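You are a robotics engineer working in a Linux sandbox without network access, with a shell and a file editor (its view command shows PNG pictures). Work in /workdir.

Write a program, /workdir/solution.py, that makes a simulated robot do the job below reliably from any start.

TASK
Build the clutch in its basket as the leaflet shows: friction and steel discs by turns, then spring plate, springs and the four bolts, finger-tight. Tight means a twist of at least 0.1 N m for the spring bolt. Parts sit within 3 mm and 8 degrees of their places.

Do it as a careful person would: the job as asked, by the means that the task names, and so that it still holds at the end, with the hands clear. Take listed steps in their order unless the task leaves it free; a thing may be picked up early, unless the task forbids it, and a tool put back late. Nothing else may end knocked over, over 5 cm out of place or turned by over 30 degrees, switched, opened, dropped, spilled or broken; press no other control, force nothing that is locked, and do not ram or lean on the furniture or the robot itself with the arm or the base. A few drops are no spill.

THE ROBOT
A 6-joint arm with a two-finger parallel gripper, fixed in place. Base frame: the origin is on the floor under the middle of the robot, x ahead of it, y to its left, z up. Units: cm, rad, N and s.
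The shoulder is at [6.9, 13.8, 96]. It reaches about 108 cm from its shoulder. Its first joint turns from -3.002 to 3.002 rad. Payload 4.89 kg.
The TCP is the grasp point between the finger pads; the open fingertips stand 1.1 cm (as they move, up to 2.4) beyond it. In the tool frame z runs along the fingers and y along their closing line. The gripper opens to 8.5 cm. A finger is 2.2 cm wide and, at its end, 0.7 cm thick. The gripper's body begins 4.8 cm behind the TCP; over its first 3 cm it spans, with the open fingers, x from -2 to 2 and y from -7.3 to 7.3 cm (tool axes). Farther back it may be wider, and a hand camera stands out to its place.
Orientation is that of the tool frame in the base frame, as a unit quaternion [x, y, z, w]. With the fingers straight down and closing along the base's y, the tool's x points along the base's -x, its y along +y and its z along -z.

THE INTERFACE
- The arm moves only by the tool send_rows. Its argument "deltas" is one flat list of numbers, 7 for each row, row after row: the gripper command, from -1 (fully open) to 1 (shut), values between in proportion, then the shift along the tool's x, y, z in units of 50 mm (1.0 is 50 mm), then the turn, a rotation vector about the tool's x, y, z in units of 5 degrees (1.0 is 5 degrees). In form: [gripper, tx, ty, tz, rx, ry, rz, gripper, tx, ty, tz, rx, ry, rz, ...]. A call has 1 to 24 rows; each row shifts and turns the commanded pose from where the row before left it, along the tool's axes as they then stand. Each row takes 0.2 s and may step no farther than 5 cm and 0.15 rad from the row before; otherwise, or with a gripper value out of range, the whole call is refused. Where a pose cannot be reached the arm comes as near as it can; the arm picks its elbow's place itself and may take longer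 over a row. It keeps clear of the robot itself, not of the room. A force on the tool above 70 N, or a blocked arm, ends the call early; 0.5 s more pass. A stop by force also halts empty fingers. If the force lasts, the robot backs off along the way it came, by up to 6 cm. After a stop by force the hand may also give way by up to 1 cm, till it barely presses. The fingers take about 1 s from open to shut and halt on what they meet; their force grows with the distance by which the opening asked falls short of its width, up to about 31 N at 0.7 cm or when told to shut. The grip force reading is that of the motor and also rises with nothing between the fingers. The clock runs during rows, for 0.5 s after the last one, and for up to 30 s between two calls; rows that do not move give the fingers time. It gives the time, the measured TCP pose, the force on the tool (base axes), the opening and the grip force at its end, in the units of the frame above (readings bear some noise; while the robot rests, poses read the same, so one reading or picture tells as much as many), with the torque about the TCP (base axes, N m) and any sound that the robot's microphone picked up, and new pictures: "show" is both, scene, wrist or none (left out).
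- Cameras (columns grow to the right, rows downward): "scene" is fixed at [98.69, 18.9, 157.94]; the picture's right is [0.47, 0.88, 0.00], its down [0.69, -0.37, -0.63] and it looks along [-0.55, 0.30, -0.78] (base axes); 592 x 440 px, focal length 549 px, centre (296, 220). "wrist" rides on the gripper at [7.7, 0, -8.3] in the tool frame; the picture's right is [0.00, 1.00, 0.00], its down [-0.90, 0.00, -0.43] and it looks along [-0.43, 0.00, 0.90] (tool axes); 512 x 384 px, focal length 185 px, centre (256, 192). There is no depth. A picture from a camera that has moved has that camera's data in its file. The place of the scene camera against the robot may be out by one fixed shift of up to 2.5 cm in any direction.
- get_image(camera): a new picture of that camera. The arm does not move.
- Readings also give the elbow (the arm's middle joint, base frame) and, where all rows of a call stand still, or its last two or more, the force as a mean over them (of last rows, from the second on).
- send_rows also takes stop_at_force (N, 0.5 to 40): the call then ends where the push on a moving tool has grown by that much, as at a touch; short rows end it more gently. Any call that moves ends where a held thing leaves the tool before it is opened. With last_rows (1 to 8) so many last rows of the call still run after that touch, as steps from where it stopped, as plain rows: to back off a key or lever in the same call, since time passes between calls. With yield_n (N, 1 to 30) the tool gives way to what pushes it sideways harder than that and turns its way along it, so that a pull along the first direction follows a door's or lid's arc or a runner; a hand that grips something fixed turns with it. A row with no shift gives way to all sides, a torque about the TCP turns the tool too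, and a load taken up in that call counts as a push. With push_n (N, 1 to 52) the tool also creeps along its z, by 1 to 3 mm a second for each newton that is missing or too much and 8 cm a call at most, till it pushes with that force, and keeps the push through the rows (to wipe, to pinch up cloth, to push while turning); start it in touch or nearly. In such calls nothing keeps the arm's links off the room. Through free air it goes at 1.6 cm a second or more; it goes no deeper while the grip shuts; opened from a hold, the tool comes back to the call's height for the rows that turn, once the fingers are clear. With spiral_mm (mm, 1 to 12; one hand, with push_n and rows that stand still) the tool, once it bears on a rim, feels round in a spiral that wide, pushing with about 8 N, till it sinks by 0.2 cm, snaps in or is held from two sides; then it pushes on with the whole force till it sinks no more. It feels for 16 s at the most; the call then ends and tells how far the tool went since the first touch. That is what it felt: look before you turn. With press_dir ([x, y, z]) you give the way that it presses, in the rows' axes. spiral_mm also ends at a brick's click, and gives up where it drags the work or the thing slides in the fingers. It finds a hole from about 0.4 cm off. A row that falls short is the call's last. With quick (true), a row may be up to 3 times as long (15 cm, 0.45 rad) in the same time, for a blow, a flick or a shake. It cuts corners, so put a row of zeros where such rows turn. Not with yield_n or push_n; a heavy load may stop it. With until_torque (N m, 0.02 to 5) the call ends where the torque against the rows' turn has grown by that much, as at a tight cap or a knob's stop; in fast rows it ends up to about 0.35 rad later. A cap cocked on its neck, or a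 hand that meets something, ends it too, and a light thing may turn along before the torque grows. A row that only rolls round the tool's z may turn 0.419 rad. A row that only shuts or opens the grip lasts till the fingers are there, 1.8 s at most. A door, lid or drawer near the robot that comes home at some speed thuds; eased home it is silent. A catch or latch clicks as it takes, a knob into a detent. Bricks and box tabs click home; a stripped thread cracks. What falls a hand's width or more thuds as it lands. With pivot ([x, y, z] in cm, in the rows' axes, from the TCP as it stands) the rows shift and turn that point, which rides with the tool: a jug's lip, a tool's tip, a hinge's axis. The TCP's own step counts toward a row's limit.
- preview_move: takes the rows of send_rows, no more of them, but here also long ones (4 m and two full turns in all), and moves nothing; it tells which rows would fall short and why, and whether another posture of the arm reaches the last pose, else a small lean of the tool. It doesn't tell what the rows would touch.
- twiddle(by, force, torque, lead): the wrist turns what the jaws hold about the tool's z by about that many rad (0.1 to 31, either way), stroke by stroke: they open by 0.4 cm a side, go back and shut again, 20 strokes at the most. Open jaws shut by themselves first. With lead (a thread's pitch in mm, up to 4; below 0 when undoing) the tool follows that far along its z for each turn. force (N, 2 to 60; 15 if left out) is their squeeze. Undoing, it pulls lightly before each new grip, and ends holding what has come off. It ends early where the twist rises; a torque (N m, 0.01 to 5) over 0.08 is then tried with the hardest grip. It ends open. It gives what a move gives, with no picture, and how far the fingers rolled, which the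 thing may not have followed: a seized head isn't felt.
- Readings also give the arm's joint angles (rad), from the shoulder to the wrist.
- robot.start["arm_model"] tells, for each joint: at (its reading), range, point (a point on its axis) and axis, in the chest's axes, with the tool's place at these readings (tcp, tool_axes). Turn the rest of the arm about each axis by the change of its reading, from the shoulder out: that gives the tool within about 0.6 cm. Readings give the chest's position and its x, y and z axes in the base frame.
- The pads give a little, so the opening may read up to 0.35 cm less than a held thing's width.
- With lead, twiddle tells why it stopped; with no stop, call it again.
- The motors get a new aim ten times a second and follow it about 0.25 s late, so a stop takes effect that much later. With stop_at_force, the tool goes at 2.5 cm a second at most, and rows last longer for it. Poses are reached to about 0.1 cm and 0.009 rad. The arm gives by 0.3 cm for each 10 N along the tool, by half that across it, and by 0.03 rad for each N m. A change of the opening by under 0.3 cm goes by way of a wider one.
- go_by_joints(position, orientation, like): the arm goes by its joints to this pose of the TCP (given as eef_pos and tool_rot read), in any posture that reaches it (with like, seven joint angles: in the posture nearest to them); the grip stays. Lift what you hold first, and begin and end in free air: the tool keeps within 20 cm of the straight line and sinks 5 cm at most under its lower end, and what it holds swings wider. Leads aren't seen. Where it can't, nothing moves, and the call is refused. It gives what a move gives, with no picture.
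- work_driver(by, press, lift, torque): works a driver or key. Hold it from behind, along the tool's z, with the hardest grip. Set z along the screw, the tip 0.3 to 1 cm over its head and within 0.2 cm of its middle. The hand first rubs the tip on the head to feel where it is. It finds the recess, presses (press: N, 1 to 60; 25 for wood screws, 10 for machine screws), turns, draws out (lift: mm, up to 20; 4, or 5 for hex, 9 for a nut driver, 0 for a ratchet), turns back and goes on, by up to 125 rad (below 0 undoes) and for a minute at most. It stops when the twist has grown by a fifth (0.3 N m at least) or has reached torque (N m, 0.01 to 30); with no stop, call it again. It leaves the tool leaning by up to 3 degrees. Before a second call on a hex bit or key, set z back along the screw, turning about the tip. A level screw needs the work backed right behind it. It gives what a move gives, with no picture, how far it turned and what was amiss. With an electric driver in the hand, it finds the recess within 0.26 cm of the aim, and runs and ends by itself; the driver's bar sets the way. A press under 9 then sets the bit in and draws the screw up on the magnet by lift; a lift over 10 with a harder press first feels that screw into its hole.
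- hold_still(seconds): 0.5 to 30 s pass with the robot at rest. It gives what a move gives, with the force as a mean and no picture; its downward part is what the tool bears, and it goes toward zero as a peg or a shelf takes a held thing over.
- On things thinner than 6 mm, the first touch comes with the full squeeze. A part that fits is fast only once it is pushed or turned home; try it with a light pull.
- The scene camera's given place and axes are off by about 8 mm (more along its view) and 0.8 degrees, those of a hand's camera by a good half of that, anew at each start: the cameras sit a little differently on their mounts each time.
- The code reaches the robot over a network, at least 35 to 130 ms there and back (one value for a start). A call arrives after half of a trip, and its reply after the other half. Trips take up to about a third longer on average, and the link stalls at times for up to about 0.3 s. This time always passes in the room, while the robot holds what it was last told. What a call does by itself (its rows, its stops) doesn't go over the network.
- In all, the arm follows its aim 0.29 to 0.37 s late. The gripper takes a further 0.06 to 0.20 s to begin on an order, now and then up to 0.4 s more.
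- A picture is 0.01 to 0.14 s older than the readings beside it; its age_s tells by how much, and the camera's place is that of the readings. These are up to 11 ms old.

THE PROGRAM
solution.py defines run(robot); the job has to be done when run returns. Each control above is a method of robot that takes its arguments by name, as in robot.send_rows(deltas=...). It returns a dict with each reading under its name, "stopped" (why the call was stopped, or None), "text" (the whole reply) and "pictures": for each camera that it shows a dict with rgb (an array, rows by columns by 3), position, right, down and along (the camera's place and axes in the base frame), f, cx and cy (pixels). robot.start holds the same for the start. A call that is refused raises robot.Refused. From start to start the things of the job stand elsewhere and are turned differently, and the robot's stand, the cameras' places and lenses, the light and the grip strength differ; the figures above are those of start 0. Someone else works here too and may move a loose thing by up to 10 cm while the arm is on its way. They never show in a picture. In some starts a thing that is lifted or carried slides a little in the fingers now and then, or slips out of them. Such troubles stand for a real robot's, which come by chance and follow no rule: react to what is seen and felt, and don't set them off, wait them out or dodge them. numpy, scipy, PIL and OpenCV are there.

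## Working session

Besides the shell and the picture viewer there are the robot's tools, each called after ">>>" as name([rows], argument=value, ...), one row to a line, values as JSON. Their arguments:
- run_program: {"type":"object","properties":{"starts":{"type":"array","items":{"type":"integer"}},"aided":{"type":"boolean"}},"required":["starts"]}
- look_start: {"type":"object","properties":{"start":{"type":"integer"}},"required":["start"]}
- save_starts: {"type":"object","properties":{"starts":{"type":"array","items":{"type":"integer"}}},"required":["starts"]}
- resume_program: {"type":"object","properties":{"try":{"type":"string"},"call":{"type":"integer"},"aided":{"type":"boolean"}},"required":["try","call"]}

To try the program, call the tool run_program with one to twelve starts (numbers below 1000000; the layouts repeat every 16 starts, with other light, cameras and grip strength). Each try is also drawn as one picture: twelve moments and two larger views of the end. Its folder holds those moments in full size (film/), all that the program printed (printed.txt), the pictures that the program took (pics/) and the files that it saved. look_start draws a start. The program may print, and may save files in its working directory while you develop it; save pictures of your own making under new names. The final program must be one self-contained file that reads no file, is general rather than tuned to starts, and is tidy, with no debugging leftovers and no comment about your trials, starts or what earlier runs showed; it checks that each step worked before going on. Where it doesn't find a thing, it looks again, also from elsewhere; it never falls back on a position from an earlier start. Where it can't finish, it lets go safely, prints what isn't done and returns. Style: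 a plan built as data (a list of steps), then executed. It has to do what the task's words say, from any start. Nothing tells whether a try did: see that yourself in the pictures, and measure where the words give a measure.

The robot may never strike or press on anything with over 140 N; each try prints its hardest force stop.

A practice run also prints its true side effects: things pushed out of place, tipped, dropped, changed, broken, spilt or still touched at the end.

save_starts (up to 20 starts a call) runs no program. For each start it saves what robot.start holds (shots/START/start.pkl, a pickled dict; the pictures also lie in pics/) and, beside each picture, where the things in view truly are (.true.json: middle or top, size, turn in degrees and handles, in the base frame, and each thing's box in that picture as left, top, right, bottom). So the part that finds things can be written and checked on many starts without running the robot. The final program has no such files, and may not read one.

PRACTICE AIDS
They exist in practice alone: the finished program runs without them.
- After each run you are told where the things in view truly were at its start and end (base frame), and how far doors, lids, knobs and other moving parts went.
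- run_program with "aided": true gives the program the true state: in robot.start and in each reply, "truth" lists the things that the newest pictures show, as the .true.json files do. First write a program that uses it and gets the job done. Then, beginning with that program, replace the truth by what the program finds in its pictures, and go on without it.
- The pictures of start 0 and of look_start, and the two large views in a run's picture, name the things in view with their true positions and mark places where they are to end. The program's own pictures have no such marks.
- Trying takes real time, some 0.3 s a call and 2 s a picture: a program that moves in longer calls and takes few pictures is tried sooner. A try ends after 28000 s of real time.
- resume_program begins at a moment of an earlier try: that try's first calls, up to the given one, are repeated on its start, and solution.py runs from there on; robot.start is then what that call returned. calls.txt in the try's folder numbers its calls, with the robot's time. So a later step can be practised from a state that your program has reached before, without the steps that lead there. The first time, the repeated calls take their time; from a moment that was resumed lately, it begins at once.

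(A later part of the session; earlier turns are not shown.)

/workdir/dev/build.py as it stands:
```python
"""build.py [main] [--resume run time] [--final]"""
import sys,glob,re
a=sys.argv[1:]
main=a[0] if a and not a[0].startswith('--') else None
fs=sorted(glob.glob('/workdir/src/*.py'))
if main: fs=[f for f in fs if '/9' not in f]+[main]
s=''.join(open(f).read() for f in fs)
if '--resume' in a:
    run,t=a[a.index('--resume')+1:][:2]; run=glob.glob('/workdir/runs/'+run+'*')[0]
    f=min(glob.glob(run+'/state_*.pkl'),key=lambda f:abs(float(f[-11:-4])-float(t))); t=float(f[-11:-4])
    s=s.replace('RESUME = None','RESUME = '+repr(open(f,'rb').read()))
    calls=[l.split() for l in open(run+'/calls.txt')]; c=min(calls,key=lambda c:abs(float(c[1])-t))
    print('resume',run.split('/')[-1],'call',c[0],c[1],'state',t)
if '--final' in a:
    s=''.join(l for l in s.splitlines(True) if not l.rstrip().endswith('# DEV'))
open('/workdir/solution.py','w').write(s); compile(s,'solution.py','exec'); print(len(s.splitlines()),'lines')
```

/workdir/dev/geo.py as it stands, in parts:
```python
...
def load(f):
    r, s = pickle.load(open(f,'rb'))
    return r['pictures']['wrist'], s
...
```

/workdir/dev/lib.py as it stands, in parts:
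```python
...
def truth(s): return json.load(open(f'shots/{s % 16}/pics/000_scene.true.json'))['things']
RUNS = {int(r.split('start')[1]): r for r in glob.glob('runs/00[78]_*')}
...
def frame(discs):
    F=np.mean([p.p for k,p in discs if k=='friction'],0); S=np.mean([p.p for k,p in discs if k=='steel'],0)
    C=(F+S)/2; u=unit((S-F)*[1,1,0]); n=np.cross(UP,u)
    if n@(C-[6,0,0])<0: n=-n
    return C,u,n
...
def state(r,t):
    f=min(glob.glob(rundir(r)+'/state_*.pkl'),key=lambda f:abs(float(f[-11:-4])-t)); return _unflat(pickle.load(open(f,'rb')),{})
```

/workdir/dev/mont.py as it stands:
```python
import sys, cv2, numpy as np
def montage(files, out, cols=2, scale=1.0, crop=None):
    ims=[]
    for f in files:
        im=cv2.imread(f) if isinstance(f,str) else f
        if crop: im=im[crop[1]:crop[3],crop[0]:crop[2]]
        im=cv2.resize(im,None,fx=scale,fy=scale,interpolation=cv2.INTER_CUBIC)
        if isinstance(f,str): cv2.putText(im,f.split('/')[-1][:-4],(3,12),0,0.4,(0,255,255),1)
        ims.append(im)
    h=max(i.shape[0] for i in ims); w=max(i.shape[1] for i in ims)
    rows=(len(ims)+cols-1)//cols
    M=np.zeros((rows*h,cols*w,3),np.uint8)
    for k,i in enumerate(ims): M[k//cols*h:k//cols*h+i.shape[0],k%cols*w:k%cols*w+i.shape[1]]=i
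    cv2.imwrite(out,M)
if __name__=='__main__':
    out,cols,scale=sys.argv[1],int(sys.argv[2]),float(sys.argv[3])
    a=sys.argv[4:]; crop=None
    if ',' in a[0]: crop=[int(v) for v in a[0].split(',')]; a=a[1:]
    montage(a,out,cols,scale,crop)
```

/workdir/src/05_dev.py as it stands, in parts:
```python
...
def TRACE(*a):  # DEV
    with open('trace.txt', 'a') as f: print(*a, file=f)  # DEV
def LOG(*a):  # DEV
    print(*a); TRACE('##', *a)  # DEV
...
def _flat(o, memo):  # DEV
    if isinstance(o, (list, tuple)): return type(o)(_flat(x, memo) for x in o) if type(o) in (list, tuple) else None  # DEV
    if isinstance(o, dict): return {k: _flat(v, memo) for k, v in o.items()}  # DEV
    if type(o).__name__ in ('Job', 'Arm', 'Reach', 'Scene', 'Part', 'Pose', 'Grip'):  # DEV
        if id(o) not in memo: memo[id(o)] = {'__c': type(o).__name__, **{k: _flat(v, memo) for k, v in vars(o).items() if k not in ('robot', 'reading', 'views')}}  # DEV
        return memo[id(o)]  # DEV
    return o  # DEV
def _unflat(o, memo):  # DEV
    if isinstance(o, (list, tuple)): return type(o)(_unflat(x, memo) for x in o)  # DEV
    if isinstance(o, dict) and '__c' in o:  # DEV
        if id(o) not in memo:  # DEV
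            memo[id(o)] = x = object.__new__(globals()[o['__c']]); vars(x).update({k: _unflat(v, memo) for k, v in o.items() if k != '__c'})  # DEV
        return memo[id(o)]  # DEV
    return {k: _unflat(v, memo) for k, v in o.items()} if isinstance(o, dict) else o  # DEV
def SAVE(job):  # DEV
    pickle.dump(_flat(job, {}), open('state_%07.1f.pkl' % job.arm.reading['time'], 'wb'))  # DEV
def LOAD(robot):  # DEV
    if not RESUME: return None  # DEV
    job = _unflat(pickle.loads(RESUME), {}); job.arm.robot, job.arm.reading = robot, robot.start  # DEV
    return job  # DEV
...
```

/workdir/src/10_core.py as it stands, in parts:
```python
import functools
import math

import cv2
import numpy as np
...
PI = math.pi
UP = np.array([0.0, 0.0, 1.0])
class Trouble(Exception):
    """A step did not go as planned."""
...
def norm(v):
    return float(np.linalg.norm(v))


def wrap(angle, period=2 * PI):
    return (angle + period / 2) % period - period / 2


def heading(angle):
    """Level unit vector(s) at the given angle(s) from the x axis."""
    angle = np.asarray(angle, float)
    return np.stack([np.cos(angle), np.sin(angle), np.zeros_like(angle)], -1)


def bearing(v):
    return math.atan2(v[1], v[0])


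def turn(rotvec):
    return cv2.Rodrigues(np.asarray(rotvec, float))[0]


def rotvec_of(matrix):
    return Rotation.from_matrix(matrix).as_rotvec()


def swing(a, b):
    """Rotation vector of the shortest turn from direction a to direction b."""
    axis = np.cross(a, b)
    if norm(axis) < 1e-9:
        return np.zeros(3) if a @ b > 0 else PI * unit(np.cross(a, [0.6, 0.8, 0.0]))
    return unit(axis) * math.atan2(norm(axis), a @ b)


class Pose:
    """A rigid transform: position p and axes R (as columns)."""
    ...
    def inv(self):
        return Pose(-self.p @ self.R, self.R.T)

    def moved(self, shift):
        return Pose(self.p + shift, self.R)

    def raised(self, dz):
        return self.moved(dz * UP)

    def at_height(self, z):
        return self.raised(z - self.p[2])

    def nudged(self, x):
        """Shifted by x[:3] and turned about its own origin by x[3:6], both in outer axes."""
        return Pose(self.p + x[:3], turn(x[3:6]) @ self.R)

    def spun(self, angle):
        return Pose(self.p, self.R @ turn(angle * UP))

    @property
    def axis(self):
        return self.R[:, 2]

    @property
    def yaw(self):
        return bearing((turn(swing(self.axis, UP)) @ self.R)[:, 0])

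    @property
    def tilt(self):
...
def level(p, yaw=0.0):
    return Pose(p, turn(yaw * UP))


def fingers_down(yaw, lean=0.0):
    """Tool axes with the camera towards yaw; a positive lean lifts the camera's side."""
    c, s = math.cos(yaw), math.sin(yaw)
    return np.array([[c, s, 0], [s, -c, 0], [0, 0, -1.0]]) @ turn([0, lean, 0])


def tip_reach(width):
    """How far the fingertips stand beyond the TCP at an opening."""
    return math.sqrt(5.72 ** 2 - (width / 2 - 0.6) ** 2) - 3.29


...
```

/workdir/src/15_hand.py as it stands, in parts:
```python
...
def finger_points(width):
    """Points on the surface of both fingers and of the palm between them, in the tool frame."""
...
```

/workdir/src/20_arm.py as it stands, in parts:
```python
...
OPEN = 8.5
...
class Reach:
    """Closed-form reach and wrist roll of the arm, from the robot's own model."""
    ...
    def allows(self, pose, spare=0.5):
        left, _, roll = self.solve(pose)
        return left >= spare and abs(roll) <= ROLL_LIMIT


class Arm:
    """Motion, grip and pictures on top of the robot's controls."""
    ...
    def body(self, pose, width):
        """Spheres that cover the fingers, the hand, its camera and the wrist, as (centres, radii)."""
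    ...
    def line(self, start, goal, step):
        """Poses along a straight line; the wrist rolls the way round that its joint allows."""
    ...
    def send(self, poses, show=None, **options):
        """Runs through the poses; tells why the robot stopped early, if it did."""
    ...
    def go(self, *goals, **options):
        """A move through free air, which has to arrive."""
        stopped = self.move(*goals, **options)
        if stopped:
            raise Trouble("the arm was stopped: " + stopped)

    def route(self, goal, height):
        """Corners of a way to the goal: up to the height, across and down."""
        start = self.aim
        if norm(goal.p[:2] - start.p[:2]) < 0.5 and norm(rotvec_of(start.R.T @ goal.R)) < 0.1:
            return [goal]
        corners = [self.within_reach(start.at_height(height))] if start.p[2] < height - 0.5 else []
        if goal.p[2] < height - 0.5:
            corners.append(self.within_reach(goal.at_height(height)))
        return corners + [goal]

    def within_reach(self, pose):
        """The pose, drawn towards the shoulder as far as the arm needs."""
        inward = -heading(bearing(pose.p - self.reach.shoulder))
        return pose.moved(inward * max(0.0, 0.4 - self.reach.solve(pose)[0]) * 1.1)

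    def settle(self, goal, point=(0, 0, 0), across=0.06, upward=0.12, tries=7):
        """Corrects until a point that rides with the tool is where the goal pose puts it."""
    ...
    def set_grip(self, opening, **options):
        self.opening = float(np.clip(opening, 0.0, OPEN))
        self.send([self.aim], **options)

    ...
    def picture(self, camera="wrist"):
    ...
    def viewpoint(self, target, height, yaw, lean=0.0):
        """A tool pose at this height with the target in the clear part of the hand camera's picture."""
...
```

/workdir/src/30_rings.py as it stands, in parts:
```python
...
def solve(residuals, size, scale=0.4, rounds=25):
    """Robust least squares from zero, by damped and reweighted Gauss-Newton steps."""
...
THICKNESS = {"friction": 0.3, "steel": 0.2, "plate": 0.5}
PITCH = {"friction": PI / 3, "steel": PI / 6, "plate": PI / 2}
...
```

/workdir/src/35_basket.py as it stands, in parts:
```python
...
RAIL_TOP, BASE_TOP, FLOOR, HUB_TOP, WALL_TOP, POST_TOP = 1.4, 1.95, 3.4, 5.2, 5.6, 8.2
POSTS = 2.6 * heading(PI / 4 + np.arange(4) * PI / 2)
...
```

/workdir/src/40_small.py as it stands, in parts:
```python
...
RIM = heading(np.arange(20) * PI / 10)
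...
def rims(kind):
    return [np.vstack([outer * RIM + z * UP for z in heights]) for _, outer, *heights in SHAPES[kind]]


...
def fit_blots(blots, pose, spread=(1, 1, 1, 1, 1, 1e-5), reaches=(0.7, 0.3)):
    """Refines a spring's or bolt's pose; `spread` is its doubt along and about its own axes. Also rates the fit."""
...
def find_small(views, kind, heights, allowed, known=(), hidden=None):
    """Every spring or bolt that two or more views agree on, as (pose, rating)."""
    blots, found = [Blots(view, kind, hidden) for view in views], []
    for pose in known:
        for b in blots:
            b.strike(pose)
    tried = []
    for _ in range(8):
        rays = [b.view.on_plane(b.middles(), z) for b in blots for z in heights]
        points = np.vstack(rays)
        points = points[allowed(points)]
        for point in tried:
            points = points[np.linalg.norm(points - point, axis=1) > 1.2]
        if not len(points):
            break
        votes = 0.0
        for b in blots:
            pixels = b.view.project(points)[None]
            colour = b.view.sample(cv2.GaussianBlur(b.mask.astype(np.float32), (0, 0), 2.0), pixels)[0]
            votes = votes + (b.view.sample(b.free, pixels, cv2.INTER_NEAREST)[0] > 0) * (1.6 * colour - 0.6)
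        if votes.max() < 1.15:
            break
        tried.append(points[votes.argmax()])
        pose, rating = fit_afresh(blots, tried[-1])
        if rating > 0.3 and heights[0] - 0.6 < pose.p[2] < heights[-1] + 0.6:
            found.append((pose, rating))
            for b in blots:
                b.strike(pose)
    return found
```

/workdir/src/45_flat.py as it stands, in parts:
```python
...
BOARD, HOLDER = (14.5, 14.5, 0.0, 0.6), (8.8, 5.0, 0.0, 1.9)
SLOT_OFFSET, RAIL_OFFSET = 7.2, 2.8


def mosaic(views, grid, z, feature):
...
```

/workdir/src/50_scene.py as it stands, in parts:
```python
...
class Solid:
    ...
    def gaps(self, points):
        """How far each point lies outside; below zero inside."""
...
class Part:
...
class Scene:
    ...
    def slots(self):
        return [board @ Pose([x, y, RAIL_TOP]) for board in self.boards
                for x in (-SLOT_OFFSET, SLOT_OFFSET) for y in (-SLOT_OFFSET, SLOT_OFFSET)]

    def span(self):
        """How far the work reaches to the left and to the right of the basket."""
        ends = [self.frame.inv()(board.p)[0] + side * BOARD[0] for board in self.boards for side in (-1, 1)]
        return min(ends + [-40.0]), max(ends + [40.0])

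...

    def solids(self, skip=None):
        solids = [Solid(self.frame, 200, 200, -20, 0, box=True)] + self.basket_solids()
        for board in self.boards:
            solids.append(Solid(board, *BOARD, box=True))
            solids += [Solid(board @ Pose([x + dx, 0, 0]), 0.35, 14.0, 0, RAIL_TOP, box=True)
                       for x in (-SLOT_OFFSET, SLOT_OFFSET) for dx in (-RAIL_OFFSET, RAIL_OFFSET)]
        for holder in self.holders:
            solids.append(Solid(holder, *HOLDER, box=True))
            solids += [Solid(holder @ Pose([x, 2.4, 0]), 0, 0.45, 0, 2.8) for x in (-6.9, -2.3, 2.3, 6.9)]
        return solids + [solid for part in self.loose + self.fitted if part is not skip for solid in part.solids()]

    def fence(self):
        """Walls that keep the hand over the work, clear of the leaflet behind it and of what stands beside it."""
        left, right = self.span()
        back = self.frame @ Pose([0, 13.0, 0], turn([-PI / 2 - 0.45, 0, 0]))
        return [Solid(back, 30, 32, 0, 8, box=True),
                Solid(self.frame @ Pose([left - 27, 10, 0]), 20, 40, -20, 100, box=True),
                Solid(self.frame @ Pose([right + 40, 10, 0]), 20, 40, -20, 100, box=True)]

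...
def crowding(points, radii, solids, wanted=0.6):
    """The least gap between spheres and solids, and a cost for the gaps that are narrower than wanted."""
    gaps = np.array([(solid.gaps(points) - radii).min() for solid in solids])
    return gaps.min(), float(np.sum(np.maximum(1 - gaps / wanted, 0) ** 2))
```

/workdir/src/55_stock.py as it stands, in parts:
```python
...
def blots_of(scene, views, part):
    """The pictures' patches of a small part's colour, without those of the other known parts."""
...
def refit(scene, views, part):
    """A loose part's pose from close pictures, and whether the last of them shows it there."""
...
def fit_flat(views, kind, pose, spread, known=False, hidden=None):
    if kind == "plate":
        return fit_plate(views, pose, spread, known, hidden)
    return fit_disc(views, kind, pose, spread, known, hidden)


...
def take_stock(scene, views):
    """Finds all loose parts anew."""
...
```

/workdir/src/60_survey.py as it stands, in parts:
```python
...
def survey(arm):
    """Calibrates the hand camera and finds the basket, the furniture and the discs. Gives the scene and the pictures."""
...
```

```bash
cd /workdir && python3 - <<'EOF'
s=open('/workdir/src/40_small.py').read()
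s=s.replace("if rating > 0.3 and heights[0] - 0.6 < pose.p[2] < heights[-1] + 0.6:","if rating > 0.3 and heights[0] - 0.6 < pose.p[2] < heights[-1] + 0.6 and allowed(pose.p):")
open('/workdir/src/40_small.py','w').write(s)
s=open('/workdir/src/10_core.py').read()
s=s.replace("import functools\nimport math\n","import functools\nimport itertools\nimport math\n")
s=s.replace('''    @property
    def axis(self):''','''    def pitched(self, angle):
        return Pose(self.p, self.R @ turn([0, angle, 0]))

    @property
    def axis(self):''')
open('/workdir/src/10_core.py','w').write(s)
EOF
cat > src/70_plan.py <<'EOF'


# ---------------------------------------------------------------- choosing grips and places

class Grip:
    """A way to hold a part: the tool's pose in the part's frame. Only a `true` grip is fit for the basket."""

    def __init__(self, point, axes, width, beyond, cost=0.0, true=False, play=0.7, squeeze=OPEN):
        self.pose = Pose(point + axes[:, 2] * (beyond - tip_reach(width)), axes)
        self.width, self.cost, self.true, self.play, self.squeeze = width, cost, true, play, squeeze


def disc_grips(kind):
    """Across the ring, at a tab or between tabs or teeth, so that the fingers can pass between the posts."""
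    holds = [(0.0, 4.45, 1.42)] if kind == "steel" else [(0.0, 4.97, 1.95), (PI / 6, 4.57, 1.22)]
    for (angle, radius, width), skew, lean, side, deep in itertools.product(
            holds, (0, -0.06, 0.06), (0, -0.35, 0.35), (-1, 1), (True, False)):
        if deep or not lean:
            yield Grip(radius * heading(angle + skew) - THICKNESS[kind] * UP,
                       fingers_down(angle + skew + side * PI / 2, lean), width, 0.35 if deep else 0.02,
                       10 * abs(skew) + 4 * (not deep), not lean, 0.7, 0.6 if deep else 0.3)


def plate_grips():
    for yaw, lean in itertools.product(np.arange(4) * PI / 8, (0, -0.25, 0.25, -0.5, 0.5, -0.7, 0.7)):
        yield Grip(0.3 * UP, fingers_down(yaw, lean), 2.2, -1.1 * abs(math.tan(lean)), abs(lean), not yaw and not lean, 1.0)


def side_grips(height, width, pitches):
    """Across a round part, with the fingers pointing along its axis or at an angle to it."""
    for pitch, yaw, aside, beyond in itertools.product(pitches, (0, PI), (0, -0.55, 0.55), (0.55, 0.3)):
        axes = turn([0, pitch, 0]) @ fingers_down(yaw)
        yield Grip(height * UP + aside * axes[:, 0], axes, width, beyond, abs(aside) + 3 * (0.55 - beyond))


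def spring_grips():
    for height in (0.0, 0.5):
        yield Grip(height * UP, fingers_down(0), 1.65, 0.0, 2 * height, True, 0.9)
    yield from side_grips(0.15, 1.65, -np.radians([20, 35, 45, 55, 70, 90]))
    for yaw in (0, PI):
        yield Grip(np.zeros(3), turn([PI / 2, 0, 0]) @ fingers_down(yaw), 2.5, 0.3, 3.0, play=0.6)


def bolt_grips():
    yield Grip(0.35 * UP, fingers_down(0), 1.12, 0.0, 0.0, True, 0.9)
    yield from side_grips(0.1, 1.9, -np.radians([15, 30, 45, 60, 75, 90, 105, 120, 135, 150, 180]))


GRIPS = {"friction": list(disc_grips("friction")), "steel": list(disc_grips("steel")), "plate": list(plate_grips()),
         "spring": list(spring_grips()), "bolt": list(bolt_grips())}


def symmetries(part):
    """The poses that are the same to this part."""
    if part.kind not in SMALL:
        return [part.pose.spun(angle) for angle in np.arange(0, 2 * PI - 0.01, PITCH[part.kind])]
    axes = [part.pose.axis] + [-part.pose.axis] * (part.kind == "spring" and part.pose.tilt > 1.0)
    poses = [level(part.pose.p, bearing(axis)).pitched(math.acos(np.clip(axis[2], -1, 1))) for axis in axes]
    return [pose.spun(angle) for pose in poses for angle in np.arange(24) * PI / 12]


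class Goal:
    """Where a part may be let go. The cost stands for the work that is still to do from there."""

    def __init__(self, pose, cost, use):
        self.pose, self.cost, self.use = pose, cost, use


def lowest(kind, pose):
    """How far a part's lowest point lies below its origin."""
    return -min((rim @ pose.R.T)[:, 2].min() for rim in rims(kind))


def basket_goals(scene, kind):
    """The next place in the basket, at a height where the hand must still be clear."""
    if kind in SMALL:
        post = next(p for p in scene.frame(POSTS) if not scene.fitted_at(kind, p))
        place, step = level(post + (POST_TOP + {"spring": -1.25, "bolt": 0.8}[kind]) * UP, scene.frame.yaw), PI / 12
    else:
        place, step = scene.frame.raised(WALL_TOP + (0.3 if kind == "plate" else 1.0)), PITCH[kind]
    return [Goal(place.spun(angle), 0.0, "basket") for angle in np.arange(0, 2 * PI - 0.01, step)]


def free_spots(arm, scene, part, spots, room):
    """The spots that no other part is near and that the hand can reach from straight above, nearest first."""
    others = [solid for other in scene.loose if other is not part for solid in other.solids()]
    footprint = np.vstack([np.zeros((1, 3))] + [share * room * RIM for share in (0.4, 0.7, 1.0)])
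    column = np.vstack([footprint + z * UP for z in np.arange(-1, 3.1, 0.4)])
    spots = [spot for spot in spots if all(solid.gaps(spot.p + column).min() > 0.3 for solid in others)
             and arm.reach.solve(Pose(spot.p + 6 * UP, fingers_down(0)))[0] > 6]
    return sorted(spots, key=lambda spot: norm(spot.p - part.pose.p) + norm(spot.p - scene.frame.p))


def rest_goals(arm, scene, part):
    """Places to put a part down, to get it out of the way or to take it again in a better grip."""
    kind, goals = part.kind, []
    if kind not in SMALL:
        for rank, slot in enumerate(free_spots(arm, scene, part, scene.slots(), 6.0)):
            if norm(slot.p - part.pose.p) > 2:
                goals += [Goal(slot.raised(THICKNESS[kind]).spun(angle), 10 + 0.3 * rank, "rest")
                          for angle in np.arange(12) * PI / 6]
        return goals
    yaws = np.arange(12) * PI / 6
    if kind == "bolt":
        for rank, hole in enumerate(free_spots(arm, scene, part, scene.holes(), 1.2)[:2]):
            goals += [Goal(hole.raised(0.65).spun(yaw), 10 + 0.3 * rank, "hole") for yaw in yaws]
    attitudes = [(0, 10), (-0.2, 11), (0.2, 11), (PI / 2, 25)] if kind == "spring" else [(0.95, 20), (2.0, 30), (2.25, 31)]
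    for rank, spot in enumerate(free_spots(arm, scene, part, scene.clearings(), 3.0)[:5]):
        for (tilt, cost), yaw in itertools.product(attitudes, yaws):
            pose = spot.spun(yaw).pitched(tilt)
            goals.append(Goal(pose.raised(lowest(kind, pose)), cost + 0.1 * rank, "rest"))
    return goals


def lying_on(scene, part):
    """The loose parts that a lift of this one would disturb."""
    points = part.pose(part.points())
    swept = np.vstack([points + rise * UP for rise in np.arange(0.3, 3.0, 0.25)])
    return [other for other in scene.loose if other is not part and norm(other.pose.p - part.pose.p) < 13
            and (other.kind in SMALL or part.kind not in SMALL or other.pose.p[2] > part.pose.p[2])
            and not (part.kind == "plate" and other.kind in DISCS and other.pose.p[2] < part.pose.p[2])
            and (part.kind not in SMALL or other.kind not in SMALL)
            and min(solid.gaps(swept).min() for solid in other.solids()) < (0.1 if part.kind not in SMALL else -0.1)]


class Move:
    """One part's way from where it lies (`start`, one of its symmetries) to a goal, in one grip."""

    def __init__(self, part, start, grip, goal, cost, blockers):
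        self.part, self.start, self.grip, self.goal, self.cost, self.blockers = part, start, grip, goal, cost, blockers

    @property
    def tool(self):
        return self.start @ self.grip.pose


def plan_move(arm, scene, part, goals):
    """The cheapest grip and goal for a part, or None."""
    fixed = scene.fixtures() + scene.fence()
    others = [other for other in scene.loose if other is not part]
    front = heading(scene.frame.yaw - PI / 2)

    def awkwardness(tool):
        lean = math.acos(np.clip(-tool.axis[2], -1, 1))
        if lean > 1.15 or abs(tool.R[2, 1]) > 0.55:
            return math.inf
        return lean ** 2 + 4 * tool.R[2, 1] ** 2 + 0.25 * (1 - tool.R[:, 0] @ front)

    def hindrance(tool, grip):
        """What the hand's room costs at a pose, and the loose parts that are in its way."""
        if not (arm.reach.allows(tool) and arm.reach.allows(tool.raised(2.5), 0.0)):
            return math.inf, []
        points, radii = arm.body(tool, grip.width + grip.play)
        gap, cost = crowding(points, radii, fixed)
        if gap < -0.01:
            return math.inf, []
        blockers = []
        for other in others:
            if np.linalg.norm(points - other.pose.p, axis=1).min() < 15:
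                gap, more = crowding(points, radii, other.solids())
                blocked = gap < (-0.2 if other.kind in SMALL else 0.0)
                cost, blockers = cost + (16 if blocked else 2 * more), blockers + [other] * blocked
        return cost, blockers

    def cheapest(options, grip, bound):
        best = bound, None, []
        for base, pose, item in sorted(options, key=lambda option: option[0]):
            if base >= best[0]:
                break
            cost, blockers = hindrance(pose @ grip.pose, grip)
            if base + cost < best[0]:
                best = base + cost, item, blockers
        return best

    starts, best = symmetries(part), None
    for grip in sorted(GRIPS[part.kind], key=lambda g: g.cost + 10 * (not g.true)):
        bound = (best.cost if best else math.inf) - grip.cost
        usable = [goal for goal in goals if goal.cost < bound and (grip.true or goal.use != "basket")]
        if not usable:
            continue
        picks = [(awkwardness(start @ grip.pose), start, start) for start in starts]
        pick, start, blockers = cheapest(picks, grip, bound - min(goal.cost for goal in usable))
        if start:
            places = [(goal.cost + awkwardness(goal.pose @ grip.pose), goal.pose, goal) for goal in usable]
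            place, goal, more = cheapest(places, grip, bound - pick)
            if goal:
                best = Move(part, start, grip, goal, grip.cost + pick + place, lying_on(scene, part) + blockers + more)
    return best
EOF
python3 - <<'EOF'
s=open('/workdir/src/50_scene.py').read()
s=s.replace('''    def span(self):''','''    def holes(self):
        return [holder @ Pose([x, -2.6, HOLDER[3]]) for holder in self.holders for x in HOLDER_PLACES]

    def clearings(self):
        """Level spots for a small part, between rails that keep it from rolling away."""
        return [board @ Pose([x, y, BOARD[3]]) for board in self.boards
                for x in (-SLOT_OFFSET, 0, SLOT_OFFSET) for y in (-10, -5, 0, 5)]

    def fitted_at(self, kind, post):
        return [part for part in self.fitted if part.kind == kind and norm((part.pose.p - post)[:2]) < 1]

    def span(self):''')
s=s.replace('''    def solids(self, skip=None):
        solids = [''','''    def fixtures(self):
        solids = [''')
s=s.replace("for x in (-6.9, -2.3, 2.3, 6.9)]\n        return solids + [solid for part in self.loose + self.fitted if part is not skip for solid in part.solids()]",
"""for x in HOLDER_PLACES]
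        return solids + [solid for part in self.fitted for solid in part.solids()]

    def solids(self, skip=None):
        return self.fixtures() + [solid for part in self.loose if part is not skip for solid in part.solids()]""")
open('/workdir/src/50_scene.py','w').write(s)
s=open('/workdir/src/45_flat.py').read()
s=s.replace("SLOT_OFFSET, RAIL_OFFSET = 7.2, 2.8\n","SLOT_OFFSET, RAIL_OFFSET = 7.2, 2.8\nHOLDER_PLACES = (-6.9, -2.3, 2.3, 6.9)\n")
open('/workdir/src/45_flat.py','w').write(s)
EOF
cat > dev/t_plan.py <<'EOF'
exec(open('dev/lib.py').read())
arm=state('011',24.5).arm
def show(m):
    if not m: return 'NONE'
    t=m.tool; g=m.goal.pose@m.grip.pose
    lean=lambda t:round(math.degrees(math.acos(-t.axis[2]))*(1 if t.R[2,0]>0 else -1))
    return f"{m.goal.use} cost {m.cost:.1f} w {m.grip.width} gc {m.grip.cost:.1f} lean {lean(t)}/{lean(g)} goal tilt {math.degrees(m.goal.pose.tilt):.0f} blockers {[b.kind for b in m.blockers]}"
if __name__=='__main__':
  for s in [int(a) for a in sys.argv[1:]] or sorted(RUNS):
    sc=_unflat(pickle.load(open(f'dev/scene_{s}.pkl','rb')),{}); print('--',s, s%16)
    for p in list(sc.loose):
        t0=time.time()
        if p.kind in SMALL: sc.loose=[q for q in sc.loose if q.kind in SMALL]
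        m=plan_move(arm,sc,p,basket_goals(sc,p.kind)+rest_goals(arm,sc,p))
        if not m or m.cost>3 or m.blockers: print('  ',p.kind,sc.frame.inv()(p.pose.p).round(1),round(math.degrees(p.pose.tilt)),show(m),round(time.time()-t0,1))
EOF
(timeout 550 python3 dev/t_plan.py 5 12 14 17 18 19 > /tmp/a.txt 2>&1 &  timeout 550 python3 dev/t_plan.py 20 23 24 26 27 31 > /tmp/b.txt 2>&1; wait; cat /tmp/a.txt /tmp/b.txt)
```

```text
Traceback (most recent call last):
  File "/workdir/dev/t_plan.py", line 2, in <module>
    arm=state('011',24.5).arm
        ~~~~~^^^^^^^^^^^^
  File "<string>", line 48, in state
  File "<string>", line 12, in _unflat
KeyError: 'Job'
Traceback (most recent call last):
  File "/workdir/dev/t_plan.py", line 2, in <module>
    arm=state('011',24.5).arm
        ~~~~~^^^^^^^^^^^^
  File "<string>", line 48, in state
  File "<string>", line 12, in _unflat
KeyError: 'Job'
```

```bash
cd /workdir && cat > src/80_job.py <<'EOF'


# ---------------------------------------------------------------- handling parts

SAFE_HEIGHT = 10.3

# Where the hand camera looks when parts are sought again: x, y and yaw in the scene's frame.
ROUNDS = [[(-30, -2, -0.5), (-20, -16, 0.3), (-6, -4, -1.3), (-4, -20, -0.4), (10, -20, 0.5), (5, -4, 1.3), (22, -14, 0.6),
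           (27, -3, -0.4)],
          [(33, -14, -0.6), (24, 0, 0.7), (14, -22, -0.8), (4, -10, 0.0), (0, 3, 1.5), (-9, -20, 0.9), (-8, 0, -1.5),
           (-22, 0, 0.6), (-32, -14, -0.3)]]


class Job:
    """The arm, the scene and the part in the hand (`held` is its pose in the tool frame)."""

    def __init__(self, robot):
        self.arm = Arm(robot)
        self.scene = self.move = self.held = None
        self.stale, self.searches = False, 0

    # ---- getting about and looking

    def travel(self, goal, **options):
        """Goes to a pose, crossing the bench with everything above the tallest part."""
        arm, hanging = self.arm, 0.0
        for pose in [arm.aim] + arm.line(arm.aim, goal, 1000)[::-3]:
            points, radii = arm.body(pose, max(arm.width, arm.opening))
            hanging = max(hanging, pose.p[2] - (points[:, 2] - radii).min(), tip_reach(0))
            if self.held:
                load = pose @ self.held
                hanging = max(hanging, pose.p[2] - load.p[2] + lowest(self.move.part.kind, load))
        arm.go(*arm.route(goal, self.scene.z + SAFE_HEIGHT + hanging), **options)

    def look(self, goal):
        self.travel(goal, rest=2, show="wrist")
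        return self.arm.picture()

    def look_at(self, point, yaw, height=13.0):
        return self.look(self.arm.viewpoint(point, self.scene.z + height, yaw))

    def search(self):
        """Looks the bench over again, each time from other places."""
        scene, shift = self.scene, 2.5 * heading(2.4 * self.searches)
        self.arm.opening = OPEN
        views = [self.look_at(scene.frame(shift + [x, y, 1]), scene.frame.yaw - PI / 2 + yaw, 14.0)
                 for x, y, yaw in ROUNDS[self.searches % len(ROUNDS)]]
        take_stock(scene, views)
        self.stale, self.searches = False, self.searches + 1
        LOG('search', self.arm.reading['time'], {k: sum(p.kind == k for p in scene.loose) for k in STOCK})  # DEV

    def above(self, move):
        """The gripping pose, raised until the fingers are over the part and its neighbours."""
        part, tool = move.part, move.tool
        top = max(part.pose(part.points())[:, 2].max() + 0.8, self.scene.z + 5.0)
        return tool.raised(top - tool(finger_points(2.0))[:, 2].min())

    def inspect(self, move):
        """Looks closely at the part from two or three sides and updates its pose."""
        arm, part, tool = self.arm, move.part, move.tool
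        arm.opening = move.grip.width + move.grip.play
        yaw, upright = bearing(tool.R[:, 0]), tool.axis[2] < -0.95
        side = -1 if arm.reach.solve(tool)[2] < 0 else 1
        turns = [1.2] if upright and part.pose.tilt < 0.3 else [1.3, -1.0] + [0.2] * (not upright)
        views = [self.look_at(part.pose.p, yaw + side * angle) for angle in turns]
        if upright:
            views.append(self.look(arm.within_reach(self.above(move))))
        pose, seen = refit(self.scene, views, part)
        if not seen:
            raise Trouble(f"the {part.kind} is not where it was")
        part.pose = pose

    # ---- taking and letting go

    def choose(self, parts, wanted):
        """The next move towards getting one of the parts to the basket (if wanted) or out of the way."""
        arm, scene, best = self.arm, self.scene, None
        parts = sorted(parts, key=lambda p: (len(lying_on(scene, p)), p.pose.tilt > 0.3, norm(p.pose.p - scene.frame.p)))
        for part in parts:
            goals = rest_goals(arm, scene, part) + (basket_goals(scene, part.kind) if wanted else [])
            move = plan_move(arm, scene, part, goals)
            if move and (not best or move.cost + 16 * len(move.blockers) < best.cost + 16 * len(best.blockers)):
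                best = move
            if best and best.cost < 5 and not best.blockers:
                break
        return best

    def next_move(self, kind):
        """Plans, looks at the part in question and plans again with what was seen."""
        scene = self.scene
        if self.stale or not any(part.kind == kind for part in scene.loose):
            self.search()
        parts, wanted = [part for part in scene.loose if part.kind == kind], True
        if not parts and kind in DISCS:
            parts, wanted = [part for part in scene.loose if part.kind == "plate"], False
        inspected = []
        for _ in range(8):
            move = self.choose(parts, wanted)
            if not move:
                break
            LOG('plan', self.arm.reading['time'], move.part.kind, scene.frame.inv()(move.part.pose.p).round(1), move.goal.use, round(move.cost, 1), 'w', move.grip.width, 'lean', round(math.degrees(math.acos(-move.tool.axis[2]))), round(math.degrees(math.acos(-(move.goal.pose @ move.grip.pose).axis[2]))), 'tilt', round(math.degrees(move.goal.pose.tilt)), [b.kind for b in move.blockers])  # DEV
            if move.blockers:
                parts, wanted = move.blockers, False
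            elif move.part in inspected:
                return move
            else:
                self.inspect(move)
                parts, inspected = [move.part], inspected + [move.part]
        raise Trouble(f"no {kind} can be taken")

    def take(self, move):
        """Grips the part and lifts it."""
        arm, grip, tool = self.arm, move.grip, move.tool
        arm.opening = grip.width + grip.play
        over = arm.within_reach(self.above(move))
        self.travel(over, rest=2)
        arm.settle(over, across=0.1, upward=0.3, tries=3)
        arm.move(tool.moved(arm.aim.p - over.p), step=0.45, stop_at_force=4)
        if arm.pose.p[2] > tool.p[2] + 0.3:
            raise Trouble(f"the fingers met something above the {move.part.kind}")
        arm.settle(tool, across=0.2, upward=0.08, tries=2)
        arm.set_grip(grip.width - grip.squeeze)
        LOG('  took', (arm.pose.p - tool.p).round(2), arm.width, arm.force)  # DEV
        self.move, self.held = move, arm.pose.inv() @ move.start
        self.held.p[1] = grip.pose.inv().p[1]
        self.check_hold()
        self.scene.loose.remove(move.part)
        arm.go(arm.within_reach(arm.aim.raised(2.0)), step=0.7)

    def check_hold(self):
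        if not -0.3 < self.arm.width - self.move.grip.width < 0.3:
            raise Trouble(f"the {self.move.part.kind} is not held as it should be")

    def measure_hold(self, view):
        """Finds how the part really sits in the fingers."""
        self.check_hold()
        kind, pose = self.move.part.kind, view.tool @ self.held
        if kind in SMALL:
            blots = blots_of(self.scene, [view], Part(kind, pose))
            blots[0].hidden = None
            fitted, share = fit_blots(blots, pose, (0.15, 0.02, 0.05, 0.01, 0.02 if self.move.grip.true else 0.1, 1e-5))
        else:
            fitted, share = fit_flat([view], kind, pose, (0.08, 0.08, 0.05, 0.02, 0.02), known=True)
        change = pose.inv() @ fitted  # DEV
        LOG('  in hand', change.p.round(2), np.degrees(rotvec_of(change.R)).round(1), round(share, 2), self.arm.width)  # DEV
        if share < 0.4:
            raise Trouble(f"the {kind} has shifted in the fingers")
        self.held = view.tool.inv() @ fitted

    def poise(self, pose, rise):
        """Brings the held part to a pose, measuring it again on the way down from `rise` above."""
        arm = self.arm
        self.measure_hold(self.look(arm.within_reach(pose.raised(rise) @ self.held.inv())))
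        tool = pose @ self.held.inv()
        arm.go(tool, step=1.2, rest=2)
        arm.settle(tool, self.held.p, upward=0.2)

    def lower(self, z, force=4.0, step=0.25):
        """Lowers the held part until it touches or its origin is at z; tells how far above z it is."""
        arm = self.arm
        arm.move(arm.aim.raised(z - arm.pose(self.held.p)[2]), step=step, stop_at_force=force)
        return arm.pose(self.held.p)[2] - z

    def feel_in(self, z, slack=0.3):
        """Lowers the held part to z, feeling for the way where it meets a rim."""
        for spiral in (3, 5, 0):
            short = self.lower(z - 0.2) - 0.2
            LOG('  lowered', round(short, 2), self.arm.force)  # DEV
            if short < slack or not spiral:
                return short < slack
            self.arm.press(8, spiral_mm=spiral)
            LOG('  spiral', self.arm.reading['text'][-420:])  # DEV

    def release(self):
        """Opens the fingers and lifts them clear; gives the part as it was let go."""
        arm, grip = self.arm, self.move.grip
        part = Part(self.move.part.kind, arm.pose @ self.held)
        self.held = None
        arm.set_grip(arm.width + min(grip.play, 0.7))
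        arm.go(arm.within_reach(arm.aim.raised(3.0)), step=1.0)
        return part

    def put_down(self):
        """Leaves the held part at its goal outside the basket."""
        goal, kind = self.move.goal, self.move.part.kind
        if goal.use == "hole":
            self.poise(goal.pose.raised(0.9), 2.0)
            self.feel_in(goal.pose.p[2], 0.25)
        else:
            self.poise(goal.pose.raised(0.6), 3.0)
            self.lower(goal.pose.p[2] - 0.3, 3.0)
        part = self.release()
        part.pose = settled(kind, part.pose, goal)
        self.scene.loose.append(part)
        self.stale |= kind == "plate" and sum(p.kind in DISCS for p in self.scene.loose + self.scene.fitted) < 7

    def fetch(self, kind):
        """Ends with a part of this kind in a grip that is fit for the basket."""
        for _ in range(8):
            SAVE(self)  # DEV
            self.take(self.next_move(kind))
            if self.move.goal.use == "basket":
                return self.move.goal.pose
            self.put_down()
        raise Trouble(f"no {kind} could be brought into a good grip")


def settled(kind, pose, goal):
    """How a part comes to lie after it was let go."""
    if kind not in SMALL:
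        return level(pose.p, pose.yaw).at_height(goal.pose.p[2])
    if goal.use == "hole":
        return level(goal.pose.p).raised(-0.65)
    tilt = min((0, PI / 2) if kind == "spring" else (1.05, 1.95), key=lambda rest: abs(rest - goal.pose.tilt))
    pose, floor = level(pose.p, goal.pose.yaw if not tilt else bearing(pose.axis)).pitched(tilt), goal.pose.p[2] - lowest(kind, goal.pose)
    return pose.at_height(floor + lowest(kind, pose))
EOF
cat > src/90_main.py <<'EOF'


# ---------------------------------------------------------------- the steps

def find_work(job, _):
    job.scene, views = survey(job.arm)
    take_stock(job.scene, views)
    LOG('stock', {k: sum(p.kind == k for p in job.scene.loose) for k in STOCK})  # DEV


def stack_top(scene):
    return scene.z + FLOOR + sum(THICKNESS.get(part.kind, 0) for part in scene.fitted)


def press_stack(job, top):
    """Feels for the top of the stack on both sides of the hub and works a hanging disc home."""
    arm, scene, width = job.arm, job.scene, 8.25
    arm.opening = width
    yaw = min(scene.frame.yaw + np.arange(4) * PI / 2,
              key=lambda yaw: abs(wrap(yaw - bearing(arm.aim.R[:, 0]))) + 9 * (not arm.reach.allows(Pose(scene.frame.p, fingers_down(yaw)))))
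    start = Pose(scene.frame.p, fingers_down(yaw)).at_height(scene.z + WALL_TOP + 1.0 + tip_reach(width))
    job.travel(start, rest=2)
    arm.settle(start, across=0.08, upward=0.3, tries=4)
    target = max(top, scene.z + 4.7) + tip_reach(width)
    for wiggle in (0.05, 0.1, 0.15, 0):
        arm.move(arm.aim.at_height(target - 0.2), step=0.3, stop_at_force=4)
        LOG('  stack', round(arm.pose.p[2] - target, 2), arm.force)  # DEV
        if arm.pose.p[2] < target + 0.2 or not wiggle:
            break
        arm.press(5, [arm.aim.spun(wiggle * k) for k in (0.5, 1, 0.5, 0, -0.5, -1, -0.5, 0)])
    seated = arm.pose.p[2] < target + 0.2
    arm.go(arm.aim.at_height(scene.z + SAFE_HEIGHT + tip_reach(0)), step=2.5)
    return seated


def fit_disc_in(job, kind):
    scene = job.scene
    goal = job.fetch(kind)
    job.poise(goal.at_height(scene.z + WALL_TOP + 1.0), 3.0)
    job.lower(scene.z + HUB_TOP, 3.0)
    job.check_hold()
    job.release()
    top = stack_top(scene) + THICKNESS[kind]
    if not press_stack(job, top):
        raise Trouble(f"the {kind} disc hangs in the basket")
    scene.fitted.append(Part(kind, goal.at_height(top)))


def fit_over_posts(job, kind):
    scene = job.scene
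    goal = job.fetch(kind)
    seat = goal.at_height(stack_top(scene) + lowest(kind, goal))
    job.poise(goal.at_height(scene.z + POST_TOP + 0.35 + lowest(kind, goal)), 1.5)
    if not job.feel_in(seat.p[2]):
        raise Trouble(f"the {kind} does not go over the posts")
    job.check_hold()
    job.release()
    scene.fitted.append(Part(kind, seat))


def fit_bolt(job, kind):
    arm, scene = job.arm, job.scene
    goal = job.fetch(kind)
    job.poise(goal.at_height(scene.z + POST_TOP + 1.55), 1.5)
    job.feel_in(scene.z + POST_TOP + 0.7)
    SAVE(job)  # DEV
    for _ in range(4):
        arm.reading = arm.robot.twiddle(by=31, force=15, torque=0.15, lead=0.8)
        arm.aim = arm.pose
        LOG('  twiddle', arm.reading['text'])  # DEV
        if arm.reading['stopped']:
            break
    job.held = None
    arm.opening = arm.width
    arm.go(arm.aim.raised(3))
    scene.fitted.append(Part(kind, goal.at_height(scene.z + POST_TOP)))


PLAN = ([(find_work, None)]
        + [(fit_disc_in, kind) for kind in ("friction", "steel") * 3 + ("friction",)]
        + [(fit_over_posts, kind) for kind in ("plate",) + ("spring",) * 4]
        + [(fit_bolt, "bolt")] * 4)


def run(robot):
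    job = LOAD(robot) or Job(robot)
    done = len(job.scene.fitted) + 1 if job.scene else 0
    for action, kind in PLAN[done:]:
        action(job, kind)
    SAVE(job)  # DEV
EOF
python3 - <<'EOF'
s=open('/workdir/src/20_arm.py').read()
s=s.replace('''        if stopped:
            raise Trouble("the arm was stopped: " + stopped)
''','''        if stopped:
            raise Trouble("the arm was stopped: " + stopped)
        off = self.aim.inv() @ self.pose
        if norm(off.p) > 0.22 or norm(rotvec_of(off.R)) > 0.02:
            TRACE('resync', off.p.round(2), rotvec_of(off.R).round(3))  # DEV
            self.aim = self.pose

    def press(self, force, poses=None, **options):
        """Pushes along the fingers with a steady force while running through the poses."""
        self.send(poses or [self.aim] * 3, push_n=force, **options)
        self.aim = self.pose
''')
open('/workdir/src/20_arm.py','w').write(s)
s=open('/workdir/src/05_dev.py').read()
s=s.replace("'Pose', 'Grip')","'Pose', 'Grip', 'Move', 'Goal')")
open('/workdir/src/05_dev.py','w').write(s)
EOF
(timeout 550 python3 dev/t_plan.py 5 12 14 17 18 19 > /tmp/a.txt 2>&1 &  timeout 550 python3 dev/t_plan.py 20 23 24 26 27 31 > /tmp/b.txt 2>&1; wait; cat /tmp/a.txt /tmp/b.txt)
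```

```text
-- 5 5
Traceback (most recent call last):
  File "/workdir/dev/t_plan.py", line 14, in <module>
    m=plan_move(arm,sc,p,basket_goals(sc,p.kind)+rest_goals(arm,sc,p))
  File "src/70_plan.py", line 182, in plan_move
    pick, start, blockers = cheapest(picks, grip, bound - min(goal.cost for goal in usable))
                            ~~~~~~~~^^^^^^^^^^^^^^^^^^^^^^^^^^^^^^^^^^^^^^^^^^^^^^^^^^^^^^^^
  File "src/70_plan.py", line 170, in cheapest
    cost, blockers = hindrance(pose @ grip.pose, grip)
                     ~~~~~~~~~^^^^^^^^^^^^^^^^^^^^^^^^
  File "src/70_plan.py", line 162, in hindrance
    cost, blockers = cost + (16 if blocked else 2 * more), blockers + [other] * blocked
                                                                      ~~~~~~~~^~~~~~~~~
TypeError: can't multiply sequence by non-int of type 'numpy.bool'
-- 20 4
   plate [33.2  5.2  1.8] 16 NONE 0.0
Traceback (most recent call last):
  File "/workdir/dev/t_plan.py", line 14, in <module>
    m=plan_move(arm,sc,p,basket_goals(sc,p.kind)+rest_goals(arm,sc,p))
  File "src/70_plan.py", line 182, in plan_move
    pick, start, blockers = cheapest(picks, grip, bound - min(goal.cost for goal in usable))
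                            ~~~~~~~~^^^^^^^^^^^^^^^^^^^^^^^^^^^^^^^^^^^^^^^^^^^^^^^^^^^^^^^^
  File "src/70_plan.py", line 170, in cheapest
    cost, blockers = hindrance(pose @ grip.pose, grip)
                     ~~~~~~~~~^^^^^^^^^^^^^^^^^^^^^^^^
  File "src/70_plan.py", line 162, in hindrance
    cost, blockers = cost + (16 if blocked else 2 * more), blockers + [other] * blocked
                                                                      ~~~~~~~~^~~~~~~~~
TypeError: can't multiply sequence by non-int of type 'numpy.bool'
```

```bash
cd /workdir && sed -i 's/blocked = gap < (-0.2 if other.kind in SMALL else 0.0)/blocked = bool(gap < (-0.2 if other.kind in SMALL else 0.0))/' src/70_plan.py && python3 - <<'EOF'
s=open('dev/t_plan.py').read()
s=s.replace("        m=plan_move","        keep=list(sc.loose)\n        if p.kind=='plate': sc.loose.remove(min((q for q in sc.loose if q.kind=='friction' and not lying_on(sc,q)),key=lambda q:norm(q.pose.p-sc.frame.p)))\n        m=plan_move").replace("        if not m or","        sc.loose=keep\n        if not m or")
open('dev/t_plan.py','w').write(s)
EOF
(timeout 550 python3 dev/t_plan.py 5 12 14 17 18 19 > /tmp/a.txt 2>&1 &  timeout 550 python3 dev/t_plan.py 20 23 24 26 27 31 > /tmp/b.txt 2>&1; wait; cat /tmp/a.txt /tmp/b.txt)
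```

```text
-- 5 5
   steel [19.8 -0.3  1.6] 0 basket cost 16.6 w 1.42 gc 0.0 lean 0/0 goal tilt 0 blockers ['plate', 'plate'] 0.6
   steel [ 19.6 -14.8   1.6] 0 basket cost 0.9 w 1.42 gc 0.0 lean 0/0 goal tilt 0 blockers ['plate'] 0.4
   bolt [  8.7 -23.7   1. ] 113 rest cost 22.4 w 1.9 gc 0.6 lean 8/-51 goal tilt 54 blockers [] 7.1
-- 12 12
   plate [22.1  2.8  2.1] 6 rest cost 11.0 w 2.2 gc 0.5 lean -22/-29 goal tilt 0 blockers [] 0.1
   friction [-19.2 -17.    1.7] 0 basket cost 0.7 w 1.95 gc 0.0 lean 0/0 goal tilt 0 blockers ['spring'] 0.2
   steel [18.3 -0.8  1.6] 0 basket cost 0.6 w 1.42 gc 0.0 lean 0/0 goal tilt 0 blockers ['plate'] 0.1
-- 14 14
   steel [19.3  2.   1.6] 0 basket cost 0.5 w 1.42 gc 0.0 lean 0/0 goal tilt 0 blockers ['plate'] 0.2
   spring [ -9.6 -10.    0.9] 88 rest cost 13.6 w 1.65 gc 1.3 lean 53/-35 goal tilt 0 blockers [] 5.8
   spring [ 10.4 -16.4   0.6] 85 rest cost 14.9 w 1.65 gc 0.8 lean -15/59 goal tilt 11 blockers [] 3.9
-- 17 1
   steel [18.8 -4.3  1.6] 0 basket cost 0.6 w 1.42 gc 0.0 lean 0/0 goal tilt 0 blockers ['plate'] 0.1
   bolt [  1.8 -25.9   1.1] 180 rest cost 32.6 w 1.9 gc 0.8 lean -30/35 goal tilt 115 blockers [] 9.0
-- 18 2
   plate [23.5  3.4  2. ] 11 rest cost 10.4 w 2.2 gc 0.2 lean -5/-14 goal tilt 0 blockers [] 0.0
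   steel [18.4  0.3  1.6] 0 basket cost 0.6 w 1.42 gc 0.0 lean 0/0 goal tilt 0 blockers ['plate'] 0.1
   spring [  1.4 -11.4   1.3] 0 rest cost 11.0 w 1.65 gc 0.6 lean -20/-20 goal tilt 0 blockers [] 1.2
   bolt [ -3.3 -26.6   1.2] 180 rest cost 32.6 w 1.9 gc 0.8 lean -30/35 goal tilt 115 blockers [] 7.2
-- 19 3
   plate [37.5 -7.7  1.6] 12 rest cost 10.5 w 2.2 gc 0.2 lean -5/-14 goal tilt 0 blockers [] 0.0
   steel [ 18.4 -15.5   1.6] 0 basket cost 0.6 w 1.42 gc 0.0 lean 0/0 goal tilt 0 blockers ['spring'] 0.1
   bolt [-40.9   4.9   3.5] 68 hole cost 12.7 w 1.9 gc 0.6 lean 26/-45 goal tilt 0 blockers [] 1.8
-- 20 4
   plate [33.2  5.2  1.8] 16 NONE 0.1
   spring [-7.4 -9.6  1. ] 80 rest cost 29.0 w 1.65 gc 0.0 lean 25/-44 goal tilt 11 blockers ['spring'] 4.5
   spring [-4.9 -8.9  1. ] 79 rest cost 28.7 w 1.65 gc 0.8 lean -24/55 goal tilt 0 blockers ['spring'] 4.0
-- 23 7
   plate [27.2 -4.3  2. ] 2 rest cost 10.4 w 2.2 gc 0.2 lean -13/-14 goal tilt 0 blockers [] 0.0
   friction [-19.9 -16.9   1.7] 0 basket cost 0.8 w 1.22 gc 0.0 lean 0/0 goal tilt 0 blockers ['spring'] 0.2
   steel [18.8 -2.5  1.6] 0 basket cost 0.5 w 1.42 gc 0.0 lean 0/0 goal tilt 0 blockers ['plate'] 0.1
   spring [ 3.8 -9.   0.8] 87 rest cost 13.6 w 1.65 gc 0.8 lean -32/55 goal tilt 0 blockers [] 2.3
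   spring [10.1 -6.5  0.7] 90 rest cost 14.5 w 1.65 gc 0.8 lean -20/59 goal tilt 11 blockers [] 3.4
-- 24 8
   plate [37.1  2.3  1.9] 0 rest cost 10.4 w 2.2 gc 0.2 lean -14/-14 goal tilt 0 blockers [] 0.0
   spring [ 2.3 -9.1  0.8] 90 rest cost 13.9 w 1.65 gc 0.8 lean -20/59 goal tilt 11 blockers [] 4.8
-- 26 10
   plate [28.   2.8  2. ] 3 rest cost 11.0 w 2.2 gc 0.5 lean -27/-29 goal tilt 0 blockers [] 0.1
   steel [19.9  2.1  1.6] 0 basket cost 0.6 w 1.42 gc 0.0 lean 0/0 goal tilt 0 blockers ['plate'] 0.1
   spring [ 10.7 -12.7   0.8] 73 rest cost 13.7 w 1.65 gc 0.8 lean -18/55 goal tilt 0 blockers [] 3.2
   bolt [ 13.  -22.7   1.6] 120 rest cost 22.0 w 1.9 gc 0.0 lean -45/21 goal tilt 54 blockers [] 3.9
-- 27 11
-- 31 15
   plate [36.6 -4.4  1.8] 2 rest cost 10.4 w 2.2 gc 0.2 lean -15/-14 goal tilt 0 blockers [] 0.0
   spring [ -4.4 -10.5   0.9] 88 rest cost 13.8 w 1.65 gc 0.0 lean -18/59 goal tilt 11 blockers [] 2.9
```

```bash
cd /workdir && cat > dev/t_x.py <<'EOF'
exec(open('dev/lib.py').read())
sc=_unflat(pickle.load(open(f'dev/scene_20.pkl','rb')),{})
p=[q for q in sc.loose if q.kind=='plate'][0]; print(p.pose.p,p.pose.axis)
for s in range(16):
    st=pickle.load(open(f'shots/{s}/start.pkl','rb')); r=Reach(st)
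    t=[t for t in truth(s) if 'plate' in t['name']][0]; c=np.array(t['centre']); out=heading(bearing(c-r.shoulder))
    row=[]
    for lean in (0,.25,.5,.7,.9,1.1):
        ax=-UP*math.cos(lean)+out*math.sin(lean); R=turn(swing(-UP,ax))@fingers_down(0)
        row.append(round(r.solve(Pose(c+0.3*UP-ax*2.3,R))[0],1))
    print(s,r.shoulder.round(1),c,t['tilt'],row)
EOF
python3 dev/t_x.py
```

```text
[76.17849716 78.21754561 75.82446257] [0.01115003 0.26725314 0.96356185]
0 [ 6.  0. 96.] [72.2 65.7 76.4] 9 [-0.9, 5.6, 11.1, 14.2, 15.9, 16.0]
1 [ 6.  0. 96.] [83.8  6.6 76.6] 1 [14.4, 21.0, 26.5, 29.7, 31.2, 31.0]
2 [ 6.  0. 96.] [97.5 17.5 76.5] 10 [-0.8, 5.7, 11.2, 14.3, 16.0, 16.1]
3 [ 6.  0. 96.] [96.1  3.4 76.3] 12 [2.2, 8.8, 14.2, 17.3, 19.0, 19.0]
4 [ 6.  0. 96.] [76.2 78.2 76.4] 15 [-12.8, -6.3, -0.9, 2.2, 4.0, 4.2]
5 [ 6. -0. 96.] [64.3 63.1 76.6] 0 [6.5, 13.1, 18.5, 21.7, 23.3, 23.3]
6 [ 6. -0. 96.] [68.7 82.8 76.3] 8 [-11.6, -5.1, 0.3, 3.4, 5.2, 5.4]
7 [ 6.  0. 96.] [65.3 73.6 76.6] 2 [-2.2, 4.4, 9.8, 12.9, 14.7, 14.8]
8 [ 6.  0. 96.] [75.  65.3 76.4] 0 [-2.7, 3.9, 9.3, 12.4, 14.1, 14.2]
9 [ 6.  0. 96.] [62.8 68.3 76.5] 10 [3.5, 10.1, 15.6, 18.7, 20.3, 20.3]
10 [ 6.  0. 96.] [71.1 75.7 76.6] 2 [-7.6, -1.0, 4.4, 7.5, 9.3, 9.5]
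11 [ 6.  0. 96.] [66.5 65.  76.6] 1 [3.6, 10.1, 15.6, 18.7, 20.4, 20.4]
12 [ 6.  0. 96.] [65.2 75.8 76.6] 6 [-3.8, 2.7, 8.1, 11.3, 13.0, 13.1]
13 [ 6.  0. 96.] [68.4 79.6 76.4] 0 [-8.8, -2.3, 3.1, 6.2, 7.9, 8.1]
14 [ 6.  0. 96.] [60.  67.8 76.6] 1 [5.7, 12.3, 17.8, 20.9, 22.6, 22.5]
15 [ 6.  0. 96.] [79.6 58.6 76.4] 0 [-1.7, 4.8, 10.2, 13.4, 15.0, 15.1]
```

```bash
cd /workdir && python3 - <<'EOF'
s=open('src/70_plan.py').read()
a=s.index("def plate_grips"); b=s.index("def side_grips")
s=s[:a]+'''def plate_grips():
    """By the knob; leaning fingers reach farther."""
    for yaw, lean in itertools.product(np.arange(4) * PI / 8, (0, -0.25, 0.25, -0.5, 0.5, -0.75, 0.75, -0.95, 0.95)):
        axes = fingers_down(yaw, lean)
        point = (0.3 + 1.1 * abs(math.sin(lean))) * UP + 0.7 * axes[:, 2] * [1, 1, 0]
        yield Grip(point, axes, 2.2, 0.0, abs(lean), not yaw and not lean, 1.0)


'''+s[b:]
open('src/70_plan.py','w').write(s)
EOF
python3 dev/t_plan.py 20 | head -2; python3 dev/build.py
```

```text
-- 20 4
   plate [33.2  5.2  1.8] 16 rest cost 12.8 w 2.2 gc 0.9 lean -40/-54 goal tilt 0 blockers [] 0.2
1794 lines
```

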